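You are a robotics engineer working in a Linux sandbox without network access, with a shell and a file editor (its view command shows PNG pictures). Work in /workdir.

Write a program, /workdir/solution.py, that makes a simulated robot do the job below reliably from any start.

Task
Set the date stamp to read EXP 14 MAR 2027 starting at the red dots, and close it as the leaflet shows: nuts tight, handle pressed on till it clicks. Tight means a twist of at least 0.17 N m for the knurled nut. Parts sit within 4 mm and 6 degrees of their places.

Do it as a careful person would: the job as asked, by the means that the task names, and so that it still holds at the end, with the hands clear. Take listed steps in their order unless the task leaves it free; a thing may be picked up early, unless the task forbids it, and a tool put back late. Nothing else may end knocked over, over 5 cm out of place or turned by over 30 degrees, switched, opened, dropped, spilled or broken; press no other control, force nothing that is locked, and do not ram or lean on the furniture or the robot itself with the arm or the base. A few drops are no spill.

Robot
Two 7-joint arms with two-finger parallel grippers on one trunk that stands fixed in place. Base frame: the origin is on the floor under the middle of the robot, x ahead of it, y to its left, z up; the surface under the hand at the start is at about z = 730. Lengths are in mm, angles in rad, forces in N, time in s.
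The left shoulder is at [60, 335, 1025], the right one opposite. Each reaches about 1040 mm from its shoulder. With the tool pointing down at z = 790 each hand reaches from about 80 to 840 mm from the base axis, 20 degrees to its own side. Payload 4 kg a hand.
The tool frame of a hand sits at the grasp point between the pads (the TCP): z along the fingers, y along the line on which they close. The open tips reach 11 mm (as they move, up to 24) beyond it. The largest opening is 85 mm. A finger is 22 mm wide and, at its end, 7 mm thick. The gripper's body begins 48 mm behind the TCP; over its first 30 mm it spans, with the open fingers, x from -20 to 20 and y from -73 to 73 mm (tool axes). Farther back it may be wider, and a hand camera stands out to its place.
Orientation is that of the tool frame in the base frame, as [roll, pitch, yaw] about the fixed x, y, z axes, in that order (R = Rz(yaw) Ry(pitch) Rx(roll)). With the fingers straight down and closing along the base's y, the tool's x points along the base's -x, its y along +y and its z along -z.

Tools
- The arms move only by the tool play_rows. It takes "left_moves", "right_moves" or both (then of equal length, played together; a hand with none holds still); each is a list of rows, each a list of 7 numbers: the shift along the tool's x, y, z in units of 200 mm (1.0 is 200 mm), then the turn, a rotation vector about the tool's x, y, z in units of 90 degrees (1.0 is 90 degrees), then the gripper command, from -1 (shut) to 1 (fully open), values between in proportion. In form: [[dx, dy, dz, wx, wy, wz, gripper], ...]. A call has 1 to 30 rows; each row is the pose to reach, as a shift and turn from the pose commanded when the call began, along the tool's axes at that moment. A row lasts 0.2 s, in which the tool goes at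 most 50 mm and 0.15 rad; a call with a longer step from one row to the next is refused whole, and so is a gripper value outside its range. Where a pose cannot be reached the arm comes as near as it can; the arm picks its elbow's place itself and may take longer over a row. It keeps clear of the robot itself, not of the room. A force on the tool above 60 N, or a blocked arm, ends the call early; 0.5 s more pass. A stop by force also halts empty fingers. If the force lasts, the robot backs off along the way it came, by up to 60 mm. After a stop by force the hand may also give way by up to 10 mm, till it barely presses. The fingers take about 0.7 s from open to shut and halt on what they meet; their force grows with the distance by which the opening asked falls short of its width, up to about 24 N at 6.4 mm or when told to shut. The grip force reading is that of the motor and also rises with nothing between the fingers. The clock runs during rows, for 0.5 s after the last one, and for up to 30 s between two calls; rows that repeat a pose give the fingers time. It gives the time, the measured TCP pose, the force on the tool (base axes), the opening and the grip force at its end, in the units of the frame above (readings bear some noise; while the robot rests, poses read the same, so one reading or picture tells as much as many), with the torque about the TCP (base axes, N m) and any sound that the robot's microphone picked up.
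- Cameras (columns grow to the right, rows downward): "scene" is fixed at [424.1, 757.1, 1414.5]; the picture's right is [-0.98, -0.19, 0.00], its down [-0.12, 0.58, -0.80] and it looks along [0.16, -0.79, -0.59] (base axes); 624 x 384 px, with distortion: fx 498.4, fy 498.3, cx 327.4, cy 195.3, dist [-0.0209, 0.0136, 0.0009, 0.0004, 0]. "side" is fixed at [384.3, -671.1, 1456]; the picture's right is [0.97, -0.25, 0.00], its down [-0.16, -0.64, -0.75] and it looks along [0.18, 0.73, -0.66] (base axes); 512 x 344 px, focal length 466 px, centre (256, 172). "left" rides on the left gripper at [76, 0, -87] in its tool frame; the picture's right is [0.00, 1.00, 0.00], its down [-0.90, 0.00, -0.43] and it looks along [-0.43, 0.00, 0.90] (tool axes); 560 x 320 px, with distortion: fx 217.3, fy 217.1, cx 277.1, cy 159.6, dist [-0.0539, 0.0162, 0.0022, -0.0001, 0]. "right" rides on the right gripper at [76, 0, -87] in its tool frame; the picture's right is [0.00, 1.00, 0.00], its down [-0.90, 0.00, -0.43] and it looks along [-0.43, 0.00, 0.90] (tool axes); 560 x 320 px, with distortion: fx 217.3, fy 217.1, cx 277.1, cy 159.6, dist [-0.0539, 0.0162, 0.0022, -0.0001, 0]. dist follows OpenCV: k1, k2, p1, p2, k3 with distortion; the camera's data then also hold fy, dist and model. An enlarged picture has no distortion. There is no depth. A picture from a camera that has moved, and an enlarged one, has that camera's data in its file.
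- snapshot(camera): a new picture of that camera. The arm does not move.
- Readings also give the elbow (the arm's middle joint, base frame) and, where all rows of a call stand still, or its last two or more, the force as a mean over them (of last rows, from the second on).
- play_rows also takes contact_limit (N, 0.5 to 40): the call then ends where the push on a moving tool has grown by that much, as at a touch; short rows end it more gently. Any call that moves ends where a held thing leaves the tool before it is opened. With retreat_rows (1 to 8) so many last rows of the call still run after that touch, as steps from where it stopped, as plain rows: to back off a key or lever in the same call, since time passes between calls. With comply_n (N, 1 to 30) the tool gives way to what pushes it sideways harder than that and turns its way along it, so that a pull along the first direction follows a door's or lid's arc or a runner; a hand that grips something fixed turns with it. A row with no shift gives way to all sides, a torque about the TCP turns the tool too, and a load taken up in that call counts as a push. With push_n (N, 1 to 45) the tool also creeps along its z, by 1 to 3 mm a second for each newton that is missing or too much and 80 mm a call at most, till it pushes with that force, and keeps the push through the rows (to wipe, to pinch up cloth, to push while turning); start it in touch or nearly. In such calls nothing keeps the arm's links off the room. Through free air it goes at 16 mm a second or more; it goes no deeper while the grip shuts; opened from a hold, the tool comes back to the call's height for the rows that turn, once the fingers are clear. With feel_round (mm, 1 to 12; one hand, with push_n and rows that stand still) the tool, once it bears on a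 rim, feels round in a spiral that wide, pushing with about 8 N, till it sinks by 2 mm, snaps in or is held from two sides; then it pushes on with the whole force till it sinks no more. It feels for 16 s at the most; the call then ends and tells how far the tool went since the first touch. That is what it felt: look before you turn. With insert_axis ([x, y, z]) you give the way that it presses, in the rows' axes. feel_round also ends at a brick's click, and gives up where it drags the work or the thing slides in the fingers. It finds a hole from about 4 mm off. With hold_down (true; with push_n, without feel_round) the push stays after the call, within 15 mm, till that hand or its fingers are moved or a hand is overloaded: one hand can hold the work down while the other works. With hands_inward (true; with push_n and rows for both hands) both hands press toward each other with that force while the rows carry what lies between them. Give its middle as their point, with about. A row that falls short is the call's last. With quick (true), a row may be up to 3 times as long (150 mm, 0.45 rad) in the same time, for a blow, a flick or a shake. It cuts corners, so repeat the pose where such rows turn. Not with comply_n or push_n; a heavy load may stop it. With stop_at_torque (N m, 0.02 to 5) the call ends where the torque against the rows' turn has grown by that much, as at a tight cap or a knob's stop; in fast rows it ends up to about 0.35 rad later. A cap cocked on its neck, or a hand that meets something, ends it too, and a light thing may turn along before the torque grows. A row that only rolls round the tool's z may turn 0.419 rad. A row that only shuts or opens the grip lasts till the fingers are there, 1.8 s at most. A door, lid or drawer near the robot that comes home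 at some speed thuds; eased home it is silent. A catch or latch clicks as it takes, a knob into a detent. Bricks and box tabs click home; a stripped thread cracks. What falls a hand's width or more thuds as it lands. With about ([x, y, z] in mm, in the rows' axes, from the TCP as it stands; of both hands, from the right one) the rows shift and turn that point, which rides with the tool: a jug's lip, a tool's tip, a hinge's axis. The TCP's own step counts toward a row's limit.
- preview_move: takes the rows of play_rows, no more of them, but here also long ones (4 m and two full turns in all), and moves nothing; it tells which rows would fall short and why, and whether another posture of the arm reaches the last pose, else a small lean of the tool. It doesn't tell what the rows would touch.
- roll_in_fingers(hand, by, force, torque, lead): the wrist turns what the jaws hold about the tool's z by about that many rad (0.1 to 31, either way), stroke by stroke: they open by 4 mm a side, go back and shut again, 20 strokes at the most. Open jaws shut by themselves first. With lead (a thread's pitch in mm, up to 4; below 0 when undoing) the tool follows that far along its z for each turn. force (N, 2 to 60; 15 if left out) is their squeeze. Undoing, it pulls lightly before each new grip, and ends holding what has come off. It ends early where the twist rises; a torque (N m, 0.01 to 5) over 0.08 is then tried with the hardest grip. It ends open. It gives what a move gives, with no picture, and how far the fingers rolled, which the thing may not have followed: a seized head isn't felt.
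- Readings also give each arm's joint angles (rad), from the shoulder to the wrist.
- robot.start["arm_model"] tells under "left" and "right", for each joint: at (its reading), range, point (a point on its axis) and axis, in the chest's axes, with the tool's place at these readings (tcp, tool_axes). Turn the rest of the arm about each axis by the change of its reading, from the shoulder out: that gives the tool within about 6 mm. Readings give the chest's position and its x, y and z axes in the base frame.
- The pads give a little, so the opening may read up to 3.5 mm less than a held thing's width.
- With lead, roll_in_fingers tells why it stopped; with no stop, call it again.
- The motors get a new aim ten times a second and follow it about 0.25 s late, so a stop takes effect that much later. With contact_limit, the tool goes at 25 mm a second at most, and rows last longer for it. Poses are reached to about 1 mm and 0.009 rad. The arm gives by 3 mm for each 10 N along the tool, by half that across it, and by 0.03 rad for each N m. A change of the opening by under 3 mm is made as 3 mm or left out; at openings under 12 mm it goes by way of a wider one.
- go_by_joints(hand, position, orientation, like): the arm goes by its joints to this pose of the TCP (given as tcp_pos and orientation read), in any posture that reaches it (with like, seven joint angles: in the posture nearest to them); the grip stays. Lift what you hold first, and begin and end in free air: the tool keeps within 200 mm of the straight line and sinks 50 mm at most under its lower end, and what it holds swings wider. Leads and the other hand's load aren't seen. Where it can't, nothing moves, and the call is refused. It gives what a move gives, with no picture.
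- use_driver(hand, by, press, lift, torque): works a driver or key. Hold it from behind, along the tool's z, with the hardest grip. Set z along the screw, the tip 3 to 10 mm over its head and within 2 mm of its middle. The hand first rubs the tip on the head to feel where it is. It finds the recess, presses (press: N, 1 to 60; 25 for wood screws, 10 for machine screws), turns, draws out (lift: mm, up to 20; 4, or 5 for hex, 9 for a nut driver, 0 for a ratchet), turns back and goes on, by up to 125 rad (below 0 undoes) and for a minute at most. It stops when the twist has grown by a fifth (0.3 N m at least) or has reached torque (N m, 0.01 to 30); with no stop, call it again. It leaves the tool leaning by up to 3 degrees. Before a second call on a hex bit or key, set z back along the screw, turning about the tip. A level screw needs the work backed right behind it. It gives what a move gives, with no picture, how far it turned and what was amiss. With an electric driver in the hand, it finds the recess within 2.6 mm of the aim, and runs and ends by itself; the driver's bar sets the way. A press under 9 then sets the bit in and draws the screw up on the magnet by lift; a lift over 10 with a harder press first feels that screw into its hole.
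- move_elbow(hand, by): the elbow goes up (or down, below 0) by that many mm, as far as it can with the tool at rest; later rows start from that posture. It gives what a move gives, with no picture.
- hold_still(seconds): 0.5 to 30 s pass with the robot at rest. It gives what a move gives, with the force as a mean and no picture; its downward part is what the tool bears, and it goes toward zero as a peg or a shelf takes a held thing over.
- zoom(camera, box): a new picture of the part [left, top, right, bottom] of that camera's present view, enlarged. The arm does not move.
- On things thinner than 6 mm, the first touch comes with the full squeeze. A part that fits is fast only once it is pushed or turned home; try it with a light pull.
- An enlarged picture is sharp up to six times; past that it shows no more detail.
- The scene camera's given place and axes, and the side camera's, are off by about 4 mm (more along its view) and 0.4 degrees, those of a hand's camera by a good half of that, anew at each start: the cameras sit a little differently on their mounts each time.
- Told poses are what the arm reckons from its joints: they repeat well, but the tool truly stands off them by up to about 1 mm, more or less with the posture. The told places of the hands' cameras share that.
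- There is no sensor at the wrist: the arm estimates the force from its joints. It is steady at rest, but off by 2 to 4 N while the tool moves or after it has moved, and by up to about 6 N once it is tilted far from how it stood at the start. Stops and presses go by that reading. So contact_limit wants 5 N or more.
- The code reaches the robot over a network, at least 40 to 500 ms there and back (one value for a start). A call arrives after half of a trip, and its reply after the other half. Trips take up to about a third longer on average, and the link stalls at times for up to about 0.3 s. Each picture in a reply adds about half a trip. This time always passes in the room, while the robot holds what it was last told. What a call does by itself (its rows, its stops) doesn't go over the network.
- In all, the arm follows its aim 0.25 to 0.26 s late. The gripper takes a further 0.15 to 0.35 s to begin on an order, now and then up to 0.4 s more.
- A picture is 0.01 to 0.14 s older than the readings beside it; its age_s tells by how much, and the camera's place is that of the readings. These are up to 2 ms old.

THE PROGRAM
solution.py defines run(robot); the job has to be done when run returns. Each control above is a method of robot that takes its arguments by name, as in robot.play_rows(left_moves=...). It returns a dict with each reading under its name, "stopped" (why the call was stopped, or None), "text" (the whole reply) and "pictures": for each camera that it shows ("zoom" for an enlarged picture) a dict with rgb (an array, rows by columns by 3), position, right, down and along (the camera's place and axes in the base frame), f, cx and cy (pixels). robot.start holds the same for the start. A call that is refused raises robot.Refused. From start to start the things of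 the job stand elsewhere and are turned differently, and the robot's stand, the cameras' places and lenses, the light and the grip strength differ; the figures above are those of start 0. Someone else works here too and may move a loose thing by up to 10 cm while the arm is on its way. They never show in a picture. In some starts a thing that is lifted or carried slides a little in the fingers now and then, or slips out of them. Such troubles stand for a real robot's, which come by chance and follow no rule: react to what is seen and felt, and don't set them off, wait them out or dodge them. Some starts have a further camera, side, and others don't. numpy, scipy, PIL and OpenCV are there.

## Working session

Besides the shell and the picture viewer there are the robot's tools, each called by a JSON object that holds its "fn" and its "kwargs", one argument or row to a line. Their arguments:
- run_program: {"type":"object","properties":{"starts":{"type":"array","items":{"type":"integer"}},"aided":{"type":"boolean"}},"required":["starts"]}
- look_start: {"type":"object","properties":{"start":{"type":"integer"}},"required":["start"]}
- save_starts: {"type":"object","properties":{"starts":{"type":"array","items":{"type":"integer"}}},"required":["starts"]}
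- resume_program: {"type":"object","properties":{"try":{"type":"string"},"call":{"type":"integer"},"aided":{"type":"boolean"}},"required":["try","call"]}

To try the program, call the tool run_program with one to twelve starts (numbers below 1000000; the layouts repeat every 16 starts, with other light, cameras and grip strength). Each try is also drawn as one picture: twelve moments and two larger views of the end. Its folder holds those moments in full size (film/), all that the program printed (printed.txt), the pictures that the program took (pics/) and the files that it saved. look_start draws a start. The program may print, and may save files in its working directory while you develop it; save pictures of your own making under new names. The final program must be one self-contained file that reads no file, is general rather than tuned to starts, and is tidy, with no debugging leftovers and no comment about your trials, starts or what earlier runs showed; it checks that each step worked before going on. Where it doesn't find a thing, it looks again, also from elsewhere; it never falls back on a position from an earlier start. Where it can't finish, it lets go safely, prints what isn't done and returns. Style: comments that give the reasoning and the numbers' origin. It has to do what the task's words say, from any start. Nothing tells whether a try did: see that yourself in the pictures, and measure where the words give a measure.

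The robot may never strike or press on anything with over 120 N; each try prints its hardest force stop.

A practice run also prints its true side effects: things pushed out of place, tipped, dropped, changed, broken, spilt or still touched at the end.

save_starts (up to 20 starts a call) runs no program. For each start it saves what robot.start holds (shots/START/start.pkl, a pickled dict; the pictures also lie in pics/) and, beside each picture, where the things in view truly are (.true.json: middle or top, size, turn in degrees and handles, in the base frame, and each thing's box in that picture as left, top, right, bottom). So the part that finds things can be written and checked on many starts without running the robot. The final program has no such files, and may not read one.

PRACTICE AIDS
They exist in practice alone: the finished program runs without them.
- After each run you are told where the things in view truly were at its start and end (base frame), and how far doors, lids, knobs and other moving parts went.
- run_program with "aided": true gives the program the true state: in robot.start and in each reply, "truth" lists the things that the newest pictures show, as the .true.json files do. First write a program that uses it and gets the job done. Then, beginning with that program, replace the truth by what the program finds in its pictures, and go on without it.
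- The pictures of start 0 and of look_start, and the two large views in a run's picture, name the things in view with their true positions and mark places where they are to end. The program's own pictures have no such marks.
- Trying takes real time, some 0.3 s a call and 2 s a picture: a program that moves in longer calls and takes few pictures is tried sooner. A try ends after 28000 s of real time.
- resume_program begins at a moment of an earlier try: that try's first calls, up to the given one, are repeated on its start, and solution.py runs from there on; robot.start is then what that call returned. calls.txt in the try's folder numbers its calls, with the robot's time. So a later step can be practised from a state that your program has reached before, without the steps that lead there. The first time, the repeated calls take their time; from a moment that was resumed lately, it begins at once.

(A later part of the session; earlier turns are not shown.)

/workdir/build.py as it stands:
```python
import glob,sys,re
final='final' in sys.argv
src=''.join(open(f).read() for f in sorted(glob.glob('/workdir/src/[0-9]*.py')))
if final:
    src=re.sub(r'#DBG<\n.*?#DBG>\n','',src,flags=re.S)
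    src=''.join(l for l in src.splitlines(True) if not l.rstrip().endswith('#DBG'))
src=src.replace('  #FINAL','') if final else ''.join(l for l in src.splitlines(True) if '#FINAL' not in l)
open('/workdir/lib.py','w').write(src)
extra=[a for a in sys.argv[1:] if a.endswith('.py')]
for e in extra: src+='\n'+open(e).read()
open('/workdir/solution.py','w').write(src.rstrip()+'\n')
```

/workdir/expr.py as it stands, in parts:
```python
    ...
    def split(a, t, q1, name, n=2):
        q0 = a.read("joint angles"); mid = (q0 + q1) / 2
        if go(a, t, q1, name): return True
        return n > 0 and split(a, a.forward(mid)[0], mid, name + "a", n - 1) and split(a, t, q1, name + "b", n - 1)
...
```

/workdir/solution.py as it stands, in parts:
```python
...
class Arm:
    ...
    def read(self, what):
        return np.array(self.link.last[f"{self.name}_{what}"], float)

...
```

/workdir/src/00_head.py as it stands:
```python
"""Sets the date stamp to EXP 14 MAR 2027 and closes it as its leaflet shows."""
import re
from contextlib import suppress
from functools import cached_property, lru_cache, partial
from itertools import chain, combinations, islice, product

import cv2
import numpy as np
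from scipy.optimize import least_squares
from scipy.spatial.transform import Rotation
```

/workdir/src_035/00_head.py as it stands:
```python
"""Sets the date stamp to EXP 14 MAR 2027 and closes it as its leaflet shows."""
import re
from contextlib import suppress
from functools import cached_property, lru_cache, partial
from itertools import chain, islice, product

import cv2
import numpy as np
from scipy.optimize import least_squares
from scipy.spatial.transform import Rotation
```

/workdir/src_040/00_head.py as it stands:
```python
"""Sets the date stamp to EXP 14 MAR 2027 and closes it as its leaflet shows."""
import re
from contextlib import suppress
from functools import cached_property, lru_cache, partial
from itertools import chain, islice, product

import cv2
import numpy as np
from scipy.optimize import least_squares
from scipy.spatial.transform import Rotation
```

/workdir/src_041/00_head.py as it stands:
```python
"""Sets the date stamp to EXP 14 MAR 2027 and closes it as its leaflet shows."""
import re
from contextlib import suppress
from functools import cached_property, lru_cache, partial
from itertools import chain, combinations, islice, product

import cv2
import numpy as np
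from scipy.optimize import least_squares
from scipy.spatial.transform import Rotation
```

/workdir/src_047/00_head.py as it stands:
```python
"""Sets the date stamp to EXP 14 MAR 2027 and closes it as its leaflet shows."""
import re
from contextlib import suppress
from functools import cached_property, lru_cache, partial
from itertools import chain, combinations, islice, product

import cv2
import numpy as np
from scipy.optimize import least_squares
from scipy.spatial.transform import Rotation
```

```bash
cd /workdir && grep -v "^  \[" runs/048_start110/log.txt | grep -n -E "^(frame|pick|seen|held|local|seat|follow|slid|check|MISSED|==|put)" | cut -c1-150 | sed -n 1,125p
```

```text
1:frame right [694.57  74.8  761.11] -89.76 0.8727836879432624 [-0.05  0.87 -6.21  1.45  0.83 -0.28]
2:frame left [696.22  74.99 760.96] -89.47 0.7776249426868409 [ 0.12 -0.42  0.75  3.23 -7.12 -1.95]
4:== done 0 at call 73
6:pick EXP right [ 788.3 -149.   759.5] [ 783.8 -148.1  788.1] [169.  10.] 38.0 [-4.6  0.  28.6] 0.99
7:seen (array([-1.44,  0.54,  0.  ]), np.float64(-0.14), np.float32(0.99))
8:seen (array([0.02, 0.  , 0.  ]), np.float64(-0.03), np.float32(0.98))
10:put [596.1 -25.8 759.5] [90. 10.]
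11:held (array([-0.06,  0.67,  0.  ]), array([0., 0., 0.]), np.float32(0.97))
13:pick EXP left [595.  -25.6 759.5] [595.  -25.6 788.5] [91.  0.] 38.0 [-0.  0. 29.] 0.99
14:seen (array([2.89, 0.99, 0.  ]), np.float64(0.15), np.float32(0.99))
15:seen (array([0.25, 0.58, 0.  ]), np.float64(-0.03), np.float32(0.99))
17:held (array([-0.09,  1.72, -0.01]), array([0., 0., 0.]), np.float32(0.97))
18:local [ 2.05  0.3  -0.  ] 0.73
19:seat [0.33 0.28 0.5 ] [3.5 0.  0. ]
20:slid [-0.77 -0.19  0.4 ]
21:check (array([-1.02, -0.9 ,  0.  ]), np.float32(0.99))
22:== done 1 at call 116
24:pick 1 left [683.1 273.2 759.5] [688.5 272.7 788.5] [175.   0.] 38.0 [ 5.5  0.  29. ] 0.57
25:seen (array([-0.94,  1.78,  0.  ]), np.float64(0.29), np.float32(0.99))
26:seen (array([-0.21,  0.26,  0.  ]), np.float64(-0.33), np.float32(0.99))
28:held (array([-0.63,  1.38,  0.  ]), array([0., 0., 0.]), np.float32(0.98))
29:local [ 1.22  0.62 -0.  ] 0.82
30:seat [0.03 0.78 0.8 ] [3.5 0.  0. ]
31:slid [0.32 0.6  0.8 ]
32:check (array([1.01, 0.03, 0.  ]), np.float32(0.99))
33:== done 2 at call 142
37:pick 4 left [499.6  10.1 759.5] [497.4  15.1 788.5] [-66.   0.] 38.0 [ 5.5  0.  29. ] 0.57
38:seen (array([-0.53, -1.15,  0.  ]), np.float64(-0.19), np.float32(0.99))
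39:seen (array([ 0.06, -0.01,  0.  ]), np.float64(0.23), np.float32(0.99))
41:held (array([-0.19,  1.58, -0.  ]), array([0., 0., 0.]), np.float32(0.96))
42:local [ 0.81  0.78 -0.  ] 0.73
43:seat [0.12 0.7  5.5 ] [3.5 0.  0. ]
44:seat [-0.48  0.11  1.2 ] [3.5 0.5 0. ]
45:slid [1.32 0.52 1.2 ]
46:check (array([ 2.09, -0.16,  0.  ]), np.float32(0.99))
47:== done 3 at call 177
49:pick MAR left [638.   39.  759.5] [638.   39.  788.5] [154.   0.] 38.0 [-0.  0. 29.] 0.99
50:seen (array([-0.42,  2.18,  0.  ]), np.float64(-0.07), np.float32(0.99))
51:seen (array([0.01, 0.21, 0.  ]), np.float64(0.14), np.float32(0.98))
53:held (array([-2.17,  1.53,  0.  ]), array([0., 0., 0.]), np.float32(0.87))
54:local [0.77 0.   0.  ] 0.58
55:seat [ 0.34 -0.02  3.71] [3.5 0.  0. ]
56:seat [0.55 0.18 3.51] [3.5 0.5 0. ]
57:seat [-0.16  0.28  3.61] [ 3.5 -0.5  0. ]
58:seat [ 0.44 -0.04  3.81] [6 0 0]
59:seat [ 0.05 -0.04  3.71] [6 1 0]
60:seat [1.04 0.86 3.51] [ 6 -1  0]
61:seat [ 0.25 -1.24  3.71] [6.  1.6 0. ]
62:seat [0.44 1.26 3.51] [ 6.  -1.6  0. ]
63:MISSED the MAR does not go into its place
64:put [595.9  -5.8 759.5] [90.  0.]
65:held (array([ 0.04, -0.13, -0.  ]), array([0., 0., 0.]), np.float32(0.91))
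67:pick MAR left [594.2  -9.6 759.5] [594.2  -9.6 788.5] [90.  0.] 38.0 [-0.  0. 29.] 0.99
68:seen (array([1.4 , 1.11, 0.  ]), np.float64(-0.09), np.float32(0.99))
69:seen (array([0.32, 0.76, 0.  ]), np.float64(0.01), np.float32(0.99))
71:held (array([ 0.25,  1.8 , -0.  ]), array([0., 0., 0.]), np.float32(0.98))
72:local [ 0.77  0.   -0.  ] 0.59
73:seat [0.06 0.67 5.3 ] [3.5 0.  0. ]
74:seat [0.06 0.07 5.4 ] [3.5 0.5 0. ]
75:seat [0.06 0.77 5.5 ] [ 3.5 -0.5  0. ]
76:seat [0.96 0.34 0.9 ] [6 0 0]
77:slid [1.06 0.28 0.8 ]
78:check (array([ 1.52, -0.42,  0.  ]), np.float32(0.99))
79:== done 4 at call 258
81:pick 2 left [742.1 158.1 759.5] [742.1 158.1 788.5] [148.   0.] 30.0 [-0. -0. 29.] 0.99
82:seen (array([-0.18,  1.49,  0.  ]), np.float64(-0.2), np.float32(0.99))
83:seen (array([0.05, 0.97, 0.  ]), np.float64(0.21), np.float32(0.98))
85:put [595.9  -5.8 759.5] [-180.    0.]
86:held (array([-1.2 ,  1.51,  0.  ]), array([0., 0., 0.]), np.float32(0.88))
88:pick 2 left [598.1  -7.8 759.5] [598.1 -13.3 788.5] [90.  0.] 38.0 [ 5.5  0.  29. ] 0.57
89:seen (array([1.18, 1.16, 0.  ]), np.float64(0.09), np.float32(0.99))
90:seen (array([0.36, 0.72, 0.  ]), np.float64(0.17), np.float32(0.98))
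92:held (array([ 0.73,  1.21, -0.  ]), array([0., 0., 0.]), np.float32(0.98))
93:local [ 0.52  0.46 -0.  ] 0.74
94:seat [-0.21 -0.04 -0.8 ] [3.5 0.  0. ]
95:slid [-0.61 -0.12 -0.7 ]
96:check (array([-0.76, -0.35,  0.  ]), np.float32(0.99))
97:== done 5 at call 297
101:pick 0 left [504.7 223.2 759.5] [509.8 221.2 788.5] [159.   0.] 38.0 [ 5.5  0.  29. ] 0.57
102:seen (array([-0.29,  1.21,  0.  ]), np.float64(-0.52), np.float32(0.99))
103:seen (array([-0.27,  0.58,  0.  ]), np.float64(0.11), np.float32(0.99))
105:held (array([0.04, 1.4 , 0.  ]), array([0., 0., 0.]), np.float32(0.98))
106:local [ 0.56  0.21 -0.  ] 0.7
107:seat [0.62 0.5  1.  ] [3.5 0.  0. ]
108:slid [-0.48  1.03  1.  ]
109:check (array([0.1 , 0.69, 0.  ]), np.float32(1.0))
110:== done 6 at call 327
112:pick 2 left [562.9  76.6 759.5] [562.9  76.6 788.5] [-111.    0.] 30.0 [-0. -0. 29.] 0.99
113:seen (array([-1.37,  0.23,  0.  ]), np.float64(-0.15), np.float32(0.99))
114:seen (array([-0.13, -0.06,  0.  ]), np.float64(-0.1), np.float32(0.98))
116:put [595.9  -5.8 759.5] [-180.    0.]
117:held (array([-0.07,  1.82,  0.  ]), array([0., 0., 0.]), np.float32(0.91))
119:pick 2 left [597.5  -8.3 759.5] [597.6 -13.8 788.5] [91.  0.] 38.0 [ 5.5  0.  29. ] 0.57
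120:seen (array([1.01, 1.37, 0.  ]), np.float64(-0.2), np.float32(0.99))
121:seen (array([0.53, 0.45, 0.  ]), np.float64(0.14), np.float32(0.99))
123:held (array([-0.51,  1.77,  0.  ]), array([0., 0., 0.]), np.float32(0.95))
124:local [ 0.65 -0.82 -0.  ] 0.74
125:seat [-0.13  0.59  3.5 ] [3.5 0.  0. ]
126:seat [ 0.37 -0.12  3.6 ] [3.5 0.5 0. ]
127:seat [0.06 0.29 3.5 ] [ 3.5 -0.5  0. ]
128:seat [ 0.76 -0.04  3.2 ] [6 0 0]
129:seat [-0.23  0.17  3.2 ] [6 1 0]
130:seat [0.16 0.97 3.2 ] [ 6 -1  0]
131:seat [ 0.37 -0.33  3.3 ] [6.  1.6 0. ]
132:seat [0.26 1.37 3.  ] [ 6.  -1.6  0. ]
133:MISSED the 2 does not go into its place
134:put [595.9  -5.8 759.5] [90.  0.]
135:held (array([-1.85, -0.17,  0.  ]), array([0., 0., 0.]), np.float32(0.94))
137:pick 2 left [594.7  -9.2 759.5] [594.7 -14.7 788.5] [90.  0.] 38.0 [ 5.5  0.  29. ] 0.57
138:seen (array([0.99, 1.08, 0.  ]), np.float64(0.13), np.float32(0.99))
139:seen (array([0.53, 0.38, 0.  ]), np.float64(0.13), np.float32(0.99))
141:held (array([0.43, 1.57, 0.  ]), array([0., 0., 0.]), np.float32(0.96))
142:local [ 0.46 -0.24 -0.  ] 0.75
143:seat [-0.06  0.58  0.8 ] [3.5 0.  0. ]
144:slid [-0.86  0.31  0.6 ]
145:check (array([-0.78, -0.18,  0.  ]), np.float32(0.99))
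146:== done 7 at call 414
148:pick 7 left [711.9 354.4 759.5] [716.7 357.1 788.5] [-151.    0.] 38.0 [ 5.5  0.  29. ] 0.57
149:seen (array([-1.4 ,  0.95,  0.  ]), np.float64(-0.05), np.float32(0.99))
150:seen (array([0.02, 0.35, 0.  ]), np.float64(0.25), np.float32(0.98))
152:held (array([-0.77,  1.76,  0.  ]), array([0., 0., 0.]), np.float32(0.96))
153:local [ 0.25  0.46 -0.  ] 0.84
154:seat [0.23 0.68 5.4 ] [3.5 0.  0. ]
155:seat [ 0.43 -0.02  1.  ] [3.5 0.5 0. ]
156:slid [-0.27  0.21  0.9 ]
```

```bash
cd /workdir && cp -r src src_048 && tail -n +44 src/15_labels.py | cut -c1-130 | tail -14; cat src/20_parts.py src/45_fitting.py src/60_grasps.py
```

```text
=. -%%%%%%%%%%%%%%%%%%%%- .=|-  -*%%%%%%%%%%%%%%%%%%%-  =|-  -*%%%%%%%%%%%%%%%%%%%=..=
=. -********************- .=|-  -********************-  =|-  :********************=..=
=..........................=|-   .....................  -|=.  .........::::::::::::.:=
+==========================+|+=-======================--+|+===========+++++++++++++++*
"""


def cut_sheet(names, sheet):
    rows = [row.split("|") for row in sheet.strip("\n").split("\n")]
    return {name: np.array([[SHADES.index(c) for c in row[k]] for row in rows], np.float32)
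            for k, name in enumerate(names)}


LABELS = {**cut_sheet("0123457", FIGURES), **cut_sheet(("EXP", "MAR", "MAY"), WORDS)}


# ---------------------------------------------------------------- shapes
# Edges are rows of place and direction. A skin is rows of place, outward normal times area, and colour.

MAT, WOOD, BRASS, RED, DARK, BLACK, GREY, GLASS = range(8)


def straight(a, b, count):
    a, b = np.array(a, float), np.array(b, float)
    return np.c_[a + np.outer(np.arange(count) + 0.5, b - a) / count, np.tile(unit(b - a), (count, 1))]


def circle(middle, radius, count):
    angle = np.arange(count) * 2 * np.pi / count
    out = np.c_[np.cos(angle), np.sin(angle), 0 * angle]
    return np.c_[middle + radius * out, np.cross(Z, out)]


def polygon(corners, step):
    corners = np.array(corners, float)
    return np.vstack([straight(a + unit(b - a), b - unit(b - a), int(np.linalg.norm(b - a) / step))
                      for a, b in zip(corners, np.roll(corners, -1, 0))])


def rectangle(x, y, z, step):
    return polygon([(-x, -y, z), (x, -y, z), (x, y, z), (-x, y, z)], step)


def cells(low, high, step):
    """The middles of the cells that a box, a face or a line is cut into."""
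    counts = np.maximum(1, np.rint(np.subtract(high, low) / step)).astype(int)
    ticks = [a + (b - a) * (np.arange(n) + 0.5) / n for a, b, n in zip(low, high, counts)]
    return np.stack(np.meshgrid(*ticks), -1).reshape(-1, 3)


def face(low, high, normal, colour, step=2.0):
    points, size = cells(low, high, step), np.subtract(high, low)
    return np.c_[points, np.tile([*normal * size[size > 0].prod() / len(points), colour], (len(points), 1))]


def box_skin(x, y, bottom, top, colour, lid=None, base=None, step=2.0):
    ends = [(z, way, shade) for z, way, shade in ((top, Z, lid), (bottom, -Z, base)) if shade is not None]
    return np.vstack([*(face((s * x, -y, bottom), (s * x, y, top), s * X, colour, step) for s in (-1, 1)),
                      *(face((-x, s * y, bottom), (x, s * y, top), s * Y, colour, step) for s in (-1, 1)),
                      *(face((-x, -y, z), (x, y, z), way, shade, step) for z, way, shade in ends)])


def round_skin(outline, colour, step=2.0):
    """The skin of a turned part, from its (radius, height) outline, bottom to top."""
    rings = []
    for (r0, z0), (r1, z1) in zip(outline, outline[1:]):
        middles = straight((r0, 0, z0), (r1, 0, z1), max(1, round(np.hypot(r1 - r0, z1 - z0) / step)))
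        for radius, _, z in middles[:, :3]:
            out = circle(0, 1, max(4, round(2 * np.pi * radius / step)))[:, :3]
            normal = (out * (z1 - z0) - Z * (r1 - r0)) * 2 * np.pi * radius / (len(out) * len(middles))
            rings.append(np.c_[radius * out + z * Z, normal, np.full(len(out), colour)])
    return np.vstack(rings)


def silhouette(outline, eye):
    """The edges at which a turned part ends, seen from an eye above it: those points of its rings
    whose line of sight passes through no other ring."""
    rings = np.vstack([np.linspace(a, b, 1 + int((b[1] - a[1]) / 1.5), endpoint=False)
                       for a, b in zip(outline, outline[1:])])
    edges = np.vstack([circle(z * Z, radius, int(5 * radius)) for radius, z in rings])
    rays = edges[:, :3] - eye
    crossings = eye[:2] + rays[:, None, :2] * ((rings[:, 1] - eye[2]) / rays[:, 2:])[..., None]
    return edges[(np.linalg.norm(crossings, axis=2) > rings[:, 0] - 0.05).all(1)]


# ---------------------------------------------------------------- the stamp's parts
# All sizes are measured in calibrated pictures. The frame's axes: origin in the middle of its top,
# x from the red dots to the far end, y towards the leaflet (up, as the text reads), z up.

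BOARD, TABLE = -18.0, -30.0           # heights of the green board and of the table
BOARD_SIZE = ((-305, -200), (305, 350))
LEAFLET_FOOT = 146.0
WALL = 510.0                          # behind the table
SEARCHED = ((-375, -250), (375, 300))  # loose things lie on the board or just beside it
SLOT_END = 77.8
TYPE_TOP = 16.5                       # of seated blocks and the wedge; the plate lies on it
STUDS, STUD_TOP = (-94.0, 94.0), 41.5
FRAME_EDGES = np.vstack([
    rectangle(106.45, 19.12, 0, 4), rectangle(78.2, 12.14, 0, 4),
    *(straight((-76, y, -12), (76, y, -12), 24) for y in (-8.56, 8.56)),       # the ledges in the slot
    *(circle((-94.1, y, 0), 5.95, 20) for y in (-12, 12)),                     # the red dots
    *(circle((x, 0, STUD_TOP), 1.96, 12) for x in STUDS)])
FRAME_SKIN = np.vstack([
    *(face((-98, y - 4, 0), (-90, y + 4, 0), 8 * Z, RED) for y in (-12, 12)),    # the small dots count eightfold
    *(face((-78, y - 3, 0), (106, y + 3, 0), Z, GREY, 4) for y in (-15.5, 15.5)),
    face((79, -12, 0), (106, 12, 0), Z, GREY, 4),
    *(face((-70, y - 3, BOARD), (70, y + 3, BOARD), Z, MAT, 6) for y in (-40, 40))])


class Kind:
    """A kind of loose part. Its axes have their origin in its middle, z up as it is fitted.
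    solids: the corners of boxes round it. tilts: the ways it can lie. spins: the turns about z that
    leave it the same. sides: where the pads can take it, as the turn that brings y onto the closing
    line, the width between the pads and the corners of the face or line that they touch. It is fitted
    by the first of them, with the tool leaning by slant degrees at most. tops: for the first of the
    ways to lie, the edges that show from above. outline: that of a turned part without sharp edges."""

    def __init__(self, name, solids, skin, tilts, sides, spins=(0,), slant=20, tops=(), outline=(), label=None):
        self.name, self.solids, self.skin, self.sides, self.slant = name, solids, skin, sides, slant
        self.tops, self.outline, self.label, self.half = tops, outline, label, np.abs(skin[:, :3]).max(0)
        self.spins, self.round = np.array([turn(Z, rad(angle)) for angle in spins]), len(spins) > 2
        self.rests = [self.resting(turn(axis, rad(angle))) for axis, angle in tilts]
        self.upright = self.resting(np.eye(4))
        self.balls = balls(np.vstack([shell(*solid, 8) for solid in solids]), 1)
        if label is not None:
            rows, columns = np.indices(label.shape).reshape(2, -1)
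            cell = np.c_[columns + 0.5 - self.half[0], self.half[1] - 0.5 - rows] * LABEL_CELL
            self.label_points = np.insert(cell, 2, self.half[2], axis=1)

    def resting(self, t):
        """The pose t, raised so that the part just touches the height 0."""
        return raised(t, -carry(t, self.skin[:, :3])[:, 2].min())

    def matt(self, t):
        """The skin that shows its own colour at the pose t: brass mirrors the mat in all faces but the top."""
        return self.skin[(self.skin[:, 6] != BRASS) | (unit(self.skin[:, 3:6]) @ t[2, :3] > 0.5)]

    def edges(self, t, eyes):
        """The edges that show at the pose t from these places above, or None if they are not known."""
        eye = carry(inv(t), eyes[0])
        if self.outline and len(eyes) == 1 and unit(eye)[2] > 0.6:
            return silhouette(self.outline, eye)
        return next((top for rest, top in zip(self.rests, self.tops) if rest[2, :3] @ t[2, :3] > 0.82), None)

    def settled(self, t):
        """The way of lying that is nearest to the pose t."""
        return max(self.rests + [self.upright], key=lambda rest: rest[2, :3] @ t[2, :3])


def block(name, width, tilts, label=None):
    """A wooden block on a red rubber foot."""
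    x = width / 2
    skin = np.vstack([box_skin(x, 11, -11.5, 16.5, WOOD, lid=GREY), box_skin(x - 1, 7.5, -16.5, -11.5, RED, base=RED)])
    return Kind(name, [((-x, -11, -16.5), (x, 11, 16.5))], skin, tilts, label=label,
                sides=[(ALONG_Y, 22, (-x, 0, -11.5), (x, 0, 16.5)), (ALONG_X, width, (-11, 0, -11.5), (11, 0, 16.5)),
                       (ALONG_Z, 33, (1 - x, 0, -7.5), (x - 1, 0, 7.5))])


UPRIGHT, ON_A_SIDE, ON_ITS_HEAD = [(Y, 0)], [(Y, 90), (X, 90)], [(Y, 180)]
ALONG_X, ALONG_Y, ALONG_Z = turn(Z, np.pi / 2), np.eye(4), turn(X, np.pi / 2)
END_TO_END = (ALONG_Z, inv(ALONG_Z))  # the only hold on a round part that lies crosswise far out
ANY_TURN = range(0, 360, 15)
BLOCKS = {name: block(name, label.shape[1], UPRIGHT, label) for name, label in LABELS.items()}
# a block whose label does not face up is known by its width alone till it is stood up
TIPPED = [block("tipped block", width, ON_A_SIDE + ON_ITS_HEAD) for width in (14, 28)]
WEDGE_FLANK = [(6.8, 13.7), (6.8, -4.3), (4.8, -13.7)]          # x and z; it tapers towards its foot
WEDGE = Kind("wedge", [((-7, -11, -14), (7, 11, 14))],
             np.vstack([box_skin(7, 11, -8, 14, BRASS, lid=BRASS), box_skin(5, 11, -14, -8, BRASS, base=BRASS)]),
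             UPRIGHT + ON_A_SIDE + ON_ITS_HEAD,
             [(ALONG_Y, 22, (-7, 0, -14), (7, 0, 14)), (ALONG_X, 14, (-11, 0, -8), (11, 0, 14))],
             spins=(0, 180),
             tops=[rectangle(6.7, 10.72, 14, 1),
                   polygon([(-x, side * 10.7, z) for side in (-1, 1) for x, z in WEDGE_FLANK[::side]], 1),
                   polygon([(side * x, 10.9, z) for side in (-1, 1) for x, z in WEDGE_FLANK[::side]], 1),
                   rectangle(4.8, 10.72, -14, 1)])
COLLAR = 7.5                          # the radius of the collar under a nut
NUT = Kind("nut", [((-12, -12, -6.5), (12, 12, 6.5))],
           round_skin([(4, -6.5), (COLLAR, -6.5), (COLLAR, -3.7), (12, -3.7), (12, 6.5), (4, 6.5)], BLACK),
           UPRIGHT + [(Y, 90)] + ON_ITS_HEAD,
           [(ALONG_Y, 24, (0, 0, -6.5), (0, 0, 6.5)), *((closing, 13, (-7, 0, -7), (7, 0, 7)) for closing in END_TO_END)],
           spins=ANY_TURN, slant=4,
           tops=[np.vstack([circle((0, 0, 6.5), 11.6, 48), circle((0, 0, 6.5), 3.7, 32)])])
HANDLE_OUTLINE = [(5, -34.5), (12, -34.5), (12, -16.5), (10.8, -16.5), (9, -7.5), (10.8, 1.5), (16.6, 11.5),
                  (17.6, 21.5), (13.6, 30), (6.5, 34), (0, 34.5)]
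HANDLE = Kind("handle", [((-12, -12, -34.5), (12, 12, 4)), ((-18, -18, 4), (18, 18, 34.5))],
              round_skin(HANDLE_OUTLINE, RED, 2.5), UPRIGHT + [(Y, 84)],
              # It is fitted by its straight foot, since the knob pivots between the pads at each touch.
              [(ALONG_Y, 24, (0, 0, -34.5), (0, 0, -16.5)), (ALONG_Y, 36, (0, 0, 14), (0, 0, 26)),
               *((closing, 69, (-5, 0, -5), (5, 0, 5)) for closing in END_TO_END)],
              spins=ANY_TURN, slant=55, outline=HANDLE_OUTLINE)
PIN_TOP = 21.0                        # in the plate's axes
# The pin is the only hold on the plate that lets the hand lean towards the robot.
PLATE = Kind("plate", [((-107, -14, -5), (107, 14, 5)), ((-4, -4, 5), (4, 4, PIN_TOP))],
             np.vstack([box_skin(107, 14, -5, 5, GLASS, lid=GLASS, base=GLASS, step=3),
                        round_skin([(4, 5), (4, PIN_TOP)], GLASS)]), UPRIGHT + [(X, 90)],
             [(ALONG_X, 8, (0, 0, 5), (0, 0, PIN_TOP))], spins=(0, 180), slant=30,
             tops=[np.vstack([rectangle(106.7, 13.85, 4.7, 3), circle((0, 0, PIN_TOP - 0.3), 3.75, 20),
                              *(circle((x, 0, 4.7), 3.7, 20) for x in STUDS)]),
                   np.vstack([polygon([(x, 13.8, z) for x, z in ((-106.7, -4.7), (106.7, -4.7), (106.7, 4.7), (-106.7, 4.7))], 3),
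                              *(straight((x, 0, 8), (x, 0, PIN_TOP - 1), 15) for x in (-3.9, 3.9))])])


class Thing:
    """A part where it was last seen, and how well it matched the pictures."""

    def __init__(self, kind, t, match=1.0):
        self.kind, self.pose, self.match = kind, t, match

    def boxes(self, margin=0.0):
        return [Box(self.pose, *solid, margin) for solid in self.kind.solids]


def stamp_frame(frame, margin=0.0):
    """The frame, its studs and the two ends of its cradle."""
    return [Box(frame, (-107, -19.5, BOARD), (107, 19.5, 0), margin),
            *(Box(frame, (x - 3, -3, 0), (x + 3, 3, STUD_TOP), margin) for x in STUDS),
            *(Box(frame, (x - 17, -32, BOARD), (x + 17, 32, -8), margin) for x in (-101, 101))]


def leaflet(frame, margin=0.0):
    """Its stand is on the board behind the frame; it leans back by 30 degrees."""
    return Box(frame @ shift(0, LEAFLET_FOOT, BOARD) @ turn(X, rad(-30)), (-212, 0, 0), (212, 40, 308), margin)


def on_board(frame, points, margin=0.0):
    place = carry(inv(frame), points)[..., :2]
    return ((BOARD_SIZE[0] < place - margin) & (place + margin < BOARD_SIZE[1])).all(-1)


def on_frame(frame, point, margin=0.0):
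    return (np.abs(carry(inv(frame), point)[:2]) - margin < (107, 19.5)).all()


def floor(frame, point):
    """The height of what a thing at this point stands on."""
    return frame[2, 3] + (BOARD if on_board(frame, point) else TABLE)


# ---------------------------------------------------------------- fitting models to pictures
# Each fit starts from a guess and varies it by a shift and a rotation vector about the guess's origin.
# spread gives the six likely sizes of that change (0 holds one fixed), along the given axes.

def varied(guess, axes, changes):
    """The guess under one change of six numbers, or under each of many."""
    changes = np.asarray(changes, float)
    result = np.broadcast_to(guess, changes.shape[:-1] + (4, 4)).copy()
    result[..., :3, :3] = Rotation.from_rotvec(changes[..., 3:] @ axes.T).as_matrix() @ guess[:3, :3]
    result[..., :3, 3] += changes[..., :3] @ axes.T
    return result


def fit_edges(pictures, edges, guess, spread, reaches, axes=np.eye(3), hiders=(), calibrate=None):
    """Lay a model's edges on the pictures' colour edges, looking ever less far (reaches, mm) for them.
    If calibrate is an arm, the mount of its camera is fitted too.
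    Returns the pose and the share of the edges in view that fit; chance alone gives a quarter."""
    spread = np.r_[spread, MOUNT_ERROR if calibrate else []]
    mount = six(calibrate.mount) / MOUNT_ERROR if calibrate else []
    x = np.r_[np.zeros(6), mount]

    def misses(x):
        if calibrate:
            calibrate.mount = nudge((x * spread)[6:])
        t = varied(guess, axes, (x * spread)[:6])
        return np.concatenate([((picture.pixels(carry(t, points)) - found) * across).sum(1)
                               for picture, points, found, across in matches])

    for reach in reaches:
        now = varied(guess, axes, (x * spread)[:6])
        matches = [(picture, *picture.match(edges, now, reach, hiders)) for picture in pictures]
        if sum(len(match[1]) for match in matches) < 12:
            return guess, 0.0
        # Stray matches are levelled off. Neighbouring points share their error, so each counts as
        # 0.6 mm off, and as 2 mm among the many of a calibration.
        soft, error = max(0.16, reach / 4), 2 if calibrate else 0.6
        x = least_squares(lambda x: np.r_[np.arctan(misses(x) / soft) * soft / error, x], x, max_nfev=15).x
    fitted = varied(guess, axes, (x * spread)[:6])
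    matches = [(picture, *picture.match(edges, fitted, 1.5, hiders)) for picture in pictures]
    return fitted, np.mean(np.abs(misses(x)) < 0.45)


def standard(values):
    values = values - values.mean(-1, keepdims=True)
    return values / np.maximum(np.linalg.norm(values, axis=-1, keepdims=True), 1e-3)


def evened(sheet):
    """A label's cells against the paper round them, which takes out the fingers' shadows.
    The rim is left out, as it blends with whatever is next to the block."""
    paper = cv2.morphologyEx(sheet, cv2.MORPH_CLOSE, np.ones((5, 5)))
    return standard((sheet / (paper + 1e-3))[2:-2, 1:-1].ravel())


def fit_label(pictures, kind, guess, spread, axes=np.eye(3)):
    """Lay a block's label on the pictures. Returns the block's pose and the mean correlation."""
    spread, label = np.array(spread, float), evened(kind.label)
    images = [picture.brightness(at(guess)) for picture in pictures]

    def misses(x):
        points = carry(varied(guess, axes, x * spread), kind.label_points).reshape(*kind.label.shape, 3)
        return np.concatenate([evened(picture.sample(image, picture.pixels(points))) - label
                               for picture, image in zip(pictures, images)])

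    x = np.zeros(6)
    for step in (0.25, 0.15, 0.1, 0.05, 0.05, 0.03, 0.03, 0.02):     # Gauss-Newton with ever finer differences
        slope = np.array([misses(x + step * e) - misses(x - step * e) for e in np.eye(6)[spread > 0]]) / (2 * step)
        free = x[spread > 0]
        x[spread > 0] -= np.linalg.solve(slope @ slope.T + 1e-3 * np.eye(len(free)), slope @ misses(x) + 1e-3 * free)
    return varied(guess, axes, x * spread), 1 - (misses(x) ** 2).sum() / (2 * len(pictures))


def climb(score, guess, spread, axes, rounds, count=96):
    """The pose that scores most. Each round tries many poses and narrows down on the best twelve."""
    random = np.random.default_rng(0)
    middle, scatter = np.zeros(6), np.diag(spread)
    for _ in range(rounds):
        tries = middle + random.standard_normal((count, len(scatter))) @ scatter
        best = tries[np.argsort(score(varied(guess, axes, tries)))[-12:]]
        middle, scatter = best.mean(0), np.vstack([(best - middle) / np.sqrt(12) * 0.85, 0.3 * scatter])
    return varied(guess, axes, middle)


def fit_skin(views, skin, guess, spread, axes=np.eye(3), rounds=10):
    """Move a skin to where it gathers the most votes; views are pairs of a picture and its votes.
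    Returns the pose, its votes and their mean."""
    t = climb(lambda poses: sum(picture.overlap(skin, poses, votes)[0] for picture, votes in views),
              guess, spread, axes, rounds)
    total, area = sum(np.ravel(picture.overlap(skin, t[None], votes)) for picture, votes in views)
    return t, total, total / max(area, 1)


def likeness(picture, kind, poses):
    """For each pose of a block, the correlation of the picture with its whole label, rim and all."""
    points = kind.label_points @ poses[:, :3, :3].transpose(0, 2, 1) + poses[:, None, :3, 3]
    return standard(picture.sample(picture.brightness(at(poses[0])), picture.pixels(points))) @ standard(kind.label.ravel())


def refit(pictures, kind, guess, spread, axes=np.eye(3)):
    """A part's exact pose near a guess, as a Thing, or None if the pictures do not show it there."""
    spread = np.array(spread, float)
    if kind.label is not None:
        t, match = fit_label(pictures, kind, guess, spread / 2, axes)
        if match < 0.9:       # too far off for that: search more widely first
            guess = climb(partial(likeness, pictures[0], kind), guess, 1.5 * spread, axes, 6, 800)
            t, match = max((t, match), fit_label(pictures, kind, guess, spread / 2, axes), key=lambda fit: fit[1])
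        return Thing(kind, t, match) if match > 0.83 else None
    views = [(picture, picture.votes) for picture in pictures]
    t, _, match = fit_skin(views, kind.matt(guess), guess, spread, axes, 14)
    edges = kind.edges(guess, [at(picture.camera) for picture in pictures])
    if edges is None:
        return Thing(kind, t, match) if match > 0.25 else None
    # edges are more exact than colours, which suffer from shade and mirroring
    t, share = max((fit_edges(pictures, edges, start, spread, reaches, axes)
                    for start, reaches in product((guess, t), ((3.5, 2, 1, 0.7), (1.5, 1, 0.7)))), key=lambda fit: fit[1])
    # the handle's knob is round from every side, so that alone fits half of its edges
    return Thing(kind, t, share) if share > (0.6 if kind is HANDLE else 0.42) else None


# ---------------------------------------------------------------- grasps

class Grasp:
    """The tool's pose in a part's axes, the width between the pads and how safe the hold is (about 0 to 1).
    fits: whether the part can go into the stamp in this grasp."""

    def __init__(self, t, width, merit, fits):
        self.pose, self.width, self.merit, self.fits = t, width, merit, fits


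def cover(points, is_line, tip, spare):
    """How well a pad covers these points of a part (tool frame, 1 mm apart): 10 mm of a line or 200 mm^2 of a face
    hold it fully. The pad has to reach spare mm beyond a line on both sides, or it squeezes the round part out."""
    x, _, z = (points[:, None] + np.outer((-1, 1), spare)).T
    return min(1, ((np.abs(x) < 11) & (z < tip - 0.5)).all(0).sum() / (10 if is_line else 200))


@lru_cache(maxsize=None)
def grasps(kind):
    """The grasps of a kind: from all round each closing line, more or less deep and off the middle."""
    result = []
    angles = [0, 180, *np.outer((4, 10, 20, 30, 45, 55, 65, 78, 90, 102, 115, 125, 135, 150), (1, -1)).ravel()]
    offsets = list(product((0, -5.5, 5.5), (-5, -2, 1, 3.5, 7, 12)))
    # a leaning hand gets at the low nut and at the handle's foot with a corner of the pads only
    offsets += {NUT: [(-8, 2.5), (8, 2.5)], HANDLE: [(-7, 5), (7, 5)]}.get(kind, [])
    for side, (closing, width, low, high) in enumerate(kind.sides):
        touch, is_line, tip = cells(low, high, 1), low[0] == high[0], fingertip(width)
        hand = [(Box(np.eye(4), low, high), margin) for low, high, margin in hand_boxes(width + 4)]
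        lever = np.linalg.norm(carry(closing, touch.mean(0)) - kind.skin[:, :3].mean(0))
        for flip, angle, (aside, deep) in product((0,) if len(kind.spins) > 1 else (0, 180), angles, offsets):
            t = shift(*touch.mean(0)) @ aimed(flip, angle) @ shift(aside, 0, deep - tip)
            held, amply = (cover(carry(inv(t), touch), is_line, tip, is_line * spare * t[0, :3]) for spare in (2.5, 5))
            # a line should cross the pad's middle, and the camera has to look down on the stamp
            fits = (side == 0 and abs(angle) <= kind.slant and angle >= -30 and held > 0.55
                    and not (is_line and aside and angle < 45))
            t = closing @ t
            itself = carry(inv(t), kind.skin[:, :3])
            if held > 0.4 and all(box.distance(itself).min() > margin + 0.5 for box, margin in hand):
                result.append(Grasp(t, width, held + 0.3 * amply * is_line - abs(aside) / 50 - lever / 100, fits))
    return result


def tool_lean(t):
    """Angle between the fingers and straight down."""
    return np.pi - lean(t)


def usable(kind, t):
    """The grasps of a part at this pose that close level and come from above, the best first."""
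    return usable_with(kind, tuple(t[2, :3].round(3)))


@lru_cache(maxsize=256)
def usable_with(kind, up):
    ups = np.array([up, np.multiply(up, (-1, -1, 1)) if kind is NUT else up])      # a nut may as well lie rolled over
    leans = {grasp: np.arccos(np.clip(-ups @ grasp.pose[:3, 2], -1, 1).max()) for grasp in grasps(kind)
             if abs(grasp.pose[:3, 1] @ up) < 0.2}
    return sorted((grasp for grasp in leans if leans[grasp] < rad(57)), key=lambda grasp: 2 * leans[grasp] - grasp.merit)


def backed(t, by):
    return t @ shift(z=-by)


def hover(tool):
    """Where the hand waits before it takes a part and after it has left one."""
    return raised(backed(tool, 20), LIFT - 20)


def reach_for(arm, kind, grasp, t, boxes, gaps, lift=LIFT):
    """A tool pose from which this arm takes or leaves a part at pose t in this grasp without touching
    any of the boxes, and the opening to come or go with (gaps: the room beside the pads to try); or None."""
    spins = kind.spins if on_end(t) else kind.spins[::max(1, len(kind.spins) // 2)]
    tools = [tool for tool in t @ spins @ grasp.pose if tool[2, 2] < 0 and arm.stretch(raised(tool, lift)) < REACH]
    # the last joint has most room when the camera is on the side away from the shoulder
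    tools.sort(key=lambda tool: -tool[:2, 0] @ (at(tool) - arm.shoulder)[:2])
    near = [box for box in boxes if box.distance(at(t)) < 160]
    for tool in tools:
        if clearance(moved(tool, hand_balls(grasp.width)), near) < 0:
            if tool_lean(tool) > 0.1 and clearance(moved(tool, hand_balls(grasp.width)), near[:1]) < 0:
                return None           # it is the table that is in the way, and no other turn helps
            continue
        # open fingers have to pass a round part at its widest
        for opening in max(grasp.width, kind.round * round(2 * kind.half[0])) + 2 * np.array(gaps):
            swept = np.vstack([moved(place, hand_balls(opening)) for place in
                               (tool, backed(tool, 10), backed(tool, 20), raised(tool, 15))])
            if clearance(swept, near) >= 0:
                postures = [arm.posture(place) for place in (tool, raised(tool, lift), raised(hover(tool), lift - LIFT))]
                if all(joints is not None for joints in postures) and clearance(arm.outline(postures[0], opening, False), boxes) >= 0:
                    return tool, opening
                break
    return None
```

```bash
cd /workdir && python3 - <<'EOF'
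import re,glob
for f in sorted(glob.glob('src/[0-9]*.py')):
    s=open(f).read()
    s2=s.rstrip('\n')+'\n'
    if f.endswith(('00_head.py',)): pass
    open(f,'w').write(s2)
    print(f,repr(s[:6]),repr(s[-6:]))
EOF
python3 build.py final && python3 - <<'EOF'
import ast,re,collections
s=open('/workdir/solution.py').read()
L=s.split('\n')
print(len(L),'lines',len(s),'chars')
print('long',[(i+1,len(l)) for i,l in enumerate(L) if len(l)>125])
print('dbg',[(i+1,l) for i,l in enumerate(L) if re.search(r'DBG|FINAL|\.log\(|pickle|open\(|truth|trial|\brun \d|start \d',l)])
print('blank3',[s[:m.start()].count('\n')+1 for m in re.finditer(r'\n\n\n\n',s)])
print('trailing ws',[i+1 for i,l in enumerate(L) if l!=l.rstrip()])
t=ast.parse(s)
words=collections.Counter(re.findall(r'[A-Za-z_]\w*',s))
defs=set()
for n in ast.walk(t):
    if isinstance(n,(ast.FunctionDef,ast.ClassDef)): defs.add(n.name)
    if isinstance(n,ast.Name) and isinstance(n.ctx,ast.Store): defs.add(n.id)
    if isinstance(n,ast.Attribute) and isinstance(n.ctx,ast.Store): defs.add(n.attr)
    if isinstance(n,ast.alias): defs.add(n.asname or n.name)
loads=collections.Counter()
for n in ast.walk(t):
    if isinstance(n,ast.Name) and isinstance(n.ctx,ast.Load): loads[n.id]+=1
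    if isinstance(n,ast.Attribute) and isinstance(n.ctx,ast.Load): loads[n.attr]+=1
print('never read',[d for d in defs if not loads[d]])
for fn in ast.walk(t):
    if isinstance(fn,ast.FunctionDef):
        st={n.id for n in ast.walk(fn) if isinstance(n,ast.Name) and isinstance(n.ctx,ast.Store)}|{a.arg for a in fn.args.args}
        ld={n.id for n in ast.walk(fn) if isinstance(n,ast.Name) and isinstance(n.ctx,ast.Load)}
        u=st-ld-{'_','self'}
        if u: print('unused in',fn.name,u)
import builtins
alln=defs|{a.arg for n in ast.walk(t) if isinstance(n,(ast.FunctionDef,ast.Lambda)) for a in n.args.args+([n.args.vararg] if n.args.vararg else [])+([n.args.kwarg] if n.args.kwarg else [])}|{n.name for n in ast.walk(t) if isinstance(n,ast.ExceptHandler)}|set(dir(builtins))
print('undefined',{n.id for n in ast.walk(t) if isinstance(n,ast.Name) and n.id not in alln})
EOF
tail -32 solution.py
```

```text
src/00_head.py '"""Set' 'ation\n'
src/10_geometry.py '\nX, Y,' '3]]\n\n\n'
src/15_labels.py '\n\n# --' 'RDS)}\n'
src/20_parts.py '\n\n# --' 'ABLE)\n'
src/30_arm.py '# ----' 'BG>\n\n\n'
src/40_picture.py '\n\n# --' '.5)))\n'
src/45_fitting.py '\n\n# --' ' None\n'
src/50_finding.py '\n\n# --' ' None\n'
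src/60_grasps.py '\n\n# --' ' None\n'
src/70_bench.py '\n\n# --' ':-1])\n'
src/80_handling.py '\n\n# --' 'one))\n'
src/90_job.py '\n\n# --' 'ear()\n'
2026 lines 111324 chars
long [(389, 130), (1080, 128), (1229, 134), (1346, 128), (1411, 136), (1651, 128), (1675, 130), (1698, 127)]
dbg [(720, '        r, g, b = np.moveaxis(np.log(self.rgb + 4), -1, 0)'), (722, '        lit = tones[::4, ::4][g[::4, ::4] > np.log(30)]')]
blank3 []
trailing ws []
never read ['_', 'run']
undefined set()
        """Do a step, backing off and starting it afresh after each miss."""
        self.misses, self.target = [], None
        self.unbar()
        for tries in range(10):
            try:
                if tries:
                    self.back_off()
                return step()
            except (Missed, self.link.robot.Refused) as miss:
                print(f"Setback: {miss}.")
        raise Trouble("ten tries did not do it")

    def stand_clear(self):
        """Put down what is held and take the hand at work away."""
        with suppress(Trouble, self.link.robot.Refused):
            self.back_off()
        with suppress(Trouble, self.link.robot.Refused):
            if self.active:
                self.park(self.active)


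def run(robot):
    job = Job(robot)
    steps = job.steps()
    try:
        while steps:
            job.attempt(steps[0][1])
            steps.pop(0)
        print("The stamp is set to EXP 14 MAR 2027 and closed.")
    except Trouble as trouble:
        print(f"Stopped: {trouble}. Not done: {', '.join(name for name, _ in steps)}.")
    job.stand_clear()
```

```bash
cd /workdir && for n in 389 1080 1229 1346 1411 1651 1675 1698; do sed -n "${n}p" solution.py; done; awk 'length>120' solution.py | wc -l; grep -n -B4 "^# -----" solution.py | grep -v "^--$" | cut -c1-70 | head -90
```

```text
                   np.vstack([polygon([(x, 13.8, z) for x, z in ((-106.7, -4.7), (106.7, -4.7), (106.7, 4.7), (-106.7, 4.7))], 3),
    colour, kinds, least, most = next(sign for sign in SIGNS if kind in sign[1] or kind.label is not None and sign[1] is TIPPED)
                if all(joints is not None for joints in postures) and clearance(arm.outline(postures[0], opening, False), boxes) >= 0:
        stops = [k for k in range(5) if postures[k] is not None and room(tuple(postures[k])) >= 0 and not (k == 2 and arm.held)]
            votes, area = sum(np.ravel(picture.overlap(old.kind.matt(old.pose), old.pose[None], picture.votes)) for picture in pictures)
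        fitting = [(arm, grasp) for arm, grasp in self.holds(kind, goal) if grasp.fits and self.fit_for(arm, kind, grasp, goal)]
            picture.free &= ~picture.outline(stamp_frame(self.frame) + [box for thing in self.fitted for box in thing.boxes()], 3)
            spin = inv(seen.pose) @ pose(thing.pose[:3, :3], at(seen.pose)) if kind.round and on_end(thing.pose) else np.eye(4)
24
24-class Blocked(Missed):
25-    """There is no clear way to where the hand should go."""
26-
27-
28:# ---------------------------------------------------------------- 
139-def moved(t, some_balls):
140-    return np.c_[carry(t, some_balls[:, :3]), some_balls[:, 3]]
141-
142-
143:# ----------------------------------------------------------------
203-
204-LABELS = {**cut_sheet("0123457", FIGURES), **cut_sheet(("EXP", "MA
205-
206-
207:# ----------------------------------------------------------------
272-    crossings = eye[:2] + rays[:, None, :2] * ((rings[:, 1] - eye[
273-    return edges[(np.linalg.norm(crossings, axis=2) > rings[:, 0] 
274-
275-
276:# ----------------------------------------------------------------
423-
424-def floor(frame, point):
425-    """The height of what a thing at this point stands on."""
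426-    return frame[2, 3] + (BOARD if on_board(frame, point) else TAB
427:# ----------------------------------------------------------------
661-        self.sounds += re.findall(r"heard: (.*)", self.last["text"
662-        return self.last
663-
664-
665:# ----------------------------------------------------------------
808-        """The picture in grey, as soft at this point as the label
809-        return cv2.GaussianBlur(self.rgb.mean(2), (0, 0), np.sqrt(
810-
811-
812:# ----------------------------------------------------------------
927-    # the handle's knob is round from every side, so that alone fi
928-    return Thing(kind, t, share) if share > (0.6 if kind is HANDLE
929-
930-
931:# ----------------------------------------------------------------
1137-    t, _, match = fit_skin(views, kind.matt(t), t, (1.5, 1.5, 0, 
1138-    return Thing(kind, t, match) if match > (0.4 if kind is PLATE
1139-
1140-
1141:# ---------------------------------------------------------------
1231-                break
1232-    return None
1233-
1234-
1235:# ---------------------------------------------------------------
1432-        self.survey(places if gap(self.frame @ shift(-100), self.
1433-                    < gap(self.frame @ shift(100), self.arms[self
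1434-
1435-
1436:# ---------------------------------------------------------------
1787-            kind = arm.held.kind
1788-            self.put_down(arm, self.places(arm.held, [kind.uprigh
1789-
1790-
1791:# ---------------------------------------------------------------
```

```bash
cd /workdir && awk 'length>120 {print NR": "$0}' solution.py
```

```text
370:            [(ALONG_Y, 24, (0, 0, -6.5), (0, 0, 6.5)), *((closing, 13, (-7, 0, -7), (7, 0, 7)) for closing in END_TO_END)],
389:                    np.vstack([polygon([(x, 13.8, z) for x, z in ((-106.7, -4.7), (106.7, -4.7), (106.7, 4.7), (-106.7, 4.7))], 3),
907:     return standard(picture.sample(picture.brightness(at(poses[0])), picture.pixels(points))) @ standard(kind.label.ravel())
926:                     for start, reaches in product((guess, t), ((3.5, 2, 1, 0.7), (1.5, 1, 0.7)))), key=lambda fit: fit[1])
1049:     views = [(picture, picture.votes * ~picture.outline(stamp_frame(frame) + [leaflet(frame)], 1.5)) for picture in pictures]
1080:     colour, kinds, least, most = next(sign for sign in SIGNS if kind in sign[1] or kind.label is not None and sign[1] is TIPPED)
1129:             poses = np.array([shift(*spot) @ turn(Z, rad(angle)) @ rest for spot in spots for angle in range(0, 360, 10)])
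1198:     return sorted((grasp for grasp in leans if leans[grasp] < rad(57)), key=lambda grasp: 2 * leans[grasp] - grasp.merit)
1228:                 postures = [arm.posture(place) for place in (tool, raised(tool, lift), raised(hover(tool), lift - LIFT))]
1229:                 if all(joints is not None for joints in postures) and clearance(arm.outline(postures[0], opening, False), boxes) >= 0:
1344:             return all(room(tuple(joints)) >= least for joints in np.linspace(a, b, int(np.abs(b - a).max() / 0.06) + 2))
1346:         stops = [k for k in range(5) if postures[k] is not None and room(tuple(postures[k])) >= 0 and not (k == 2 and arm.held)]
1395:                 pictures += [arm.picture(carry(self.frame, (x, 0, 10)), span) for x, span in ((0, 170), (-85, 85), (85, 85))]
1411:             votes, area = sum(np.ravel(picture.overlap(old.kind.matt(old.pose), old.pose[None], picture.votes)) for picture in pictures)
1481:         turned_up = [thing for thing in self.things if (thing.kind is kind or thing.kind in TIPPED) and thing.match > 0.4
1506:             picture = self.go_look(at(before), 180 + 2.5 * size, yaw=yaw, tilt=tilt).picture(at(before), 120 + 1.5 * size)
1537:         fits = [refit(pictures, thing.kind, shift(*rise * sight / sight[2]) @ thing.pose, (2, 2, 3, tips, tips, 1.5 / size))
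1574:         cost = (6 * np.maximum(0, 65 - room) + np.abs(stretch - 600) + 0.3 * np.linalg.norm(places - at(self.frame), axis=1)
1588:             fits = clearance(moved(t, kind.balls), boxes) > 5 and on_board(self.frame, carry(t, kind.balls[:, :3])).all()
1610:         turns = [turn(axis, rad(angle)) for axis in (X, Y) for angle in (90, -90)] if lean(thing.pose) > 2.4 else [np.eye(4)]
1651:         fitting = [(arm, grasp) for arm, grasp in self.holds(kind, goal) if grasp.fits and self.fit_for(arm, kind, grasp, goal)]
1675:             picture.free &= ~picture.outline(stamp_frame(self.frame) + [box for thing in self.fitted for box in thing.boxes()], 3)
1698:             spin = inv(seen.pose) @ pose(thing.pose[:3, :3], at(seen.pose)) if kind.round and on_end(thing.pose) else np.eye(4)
1939:                 raise Missed(f"a nut cannot be turned: {why}") if self.turned[x] else self.not_fitted("is not on its stud")
```

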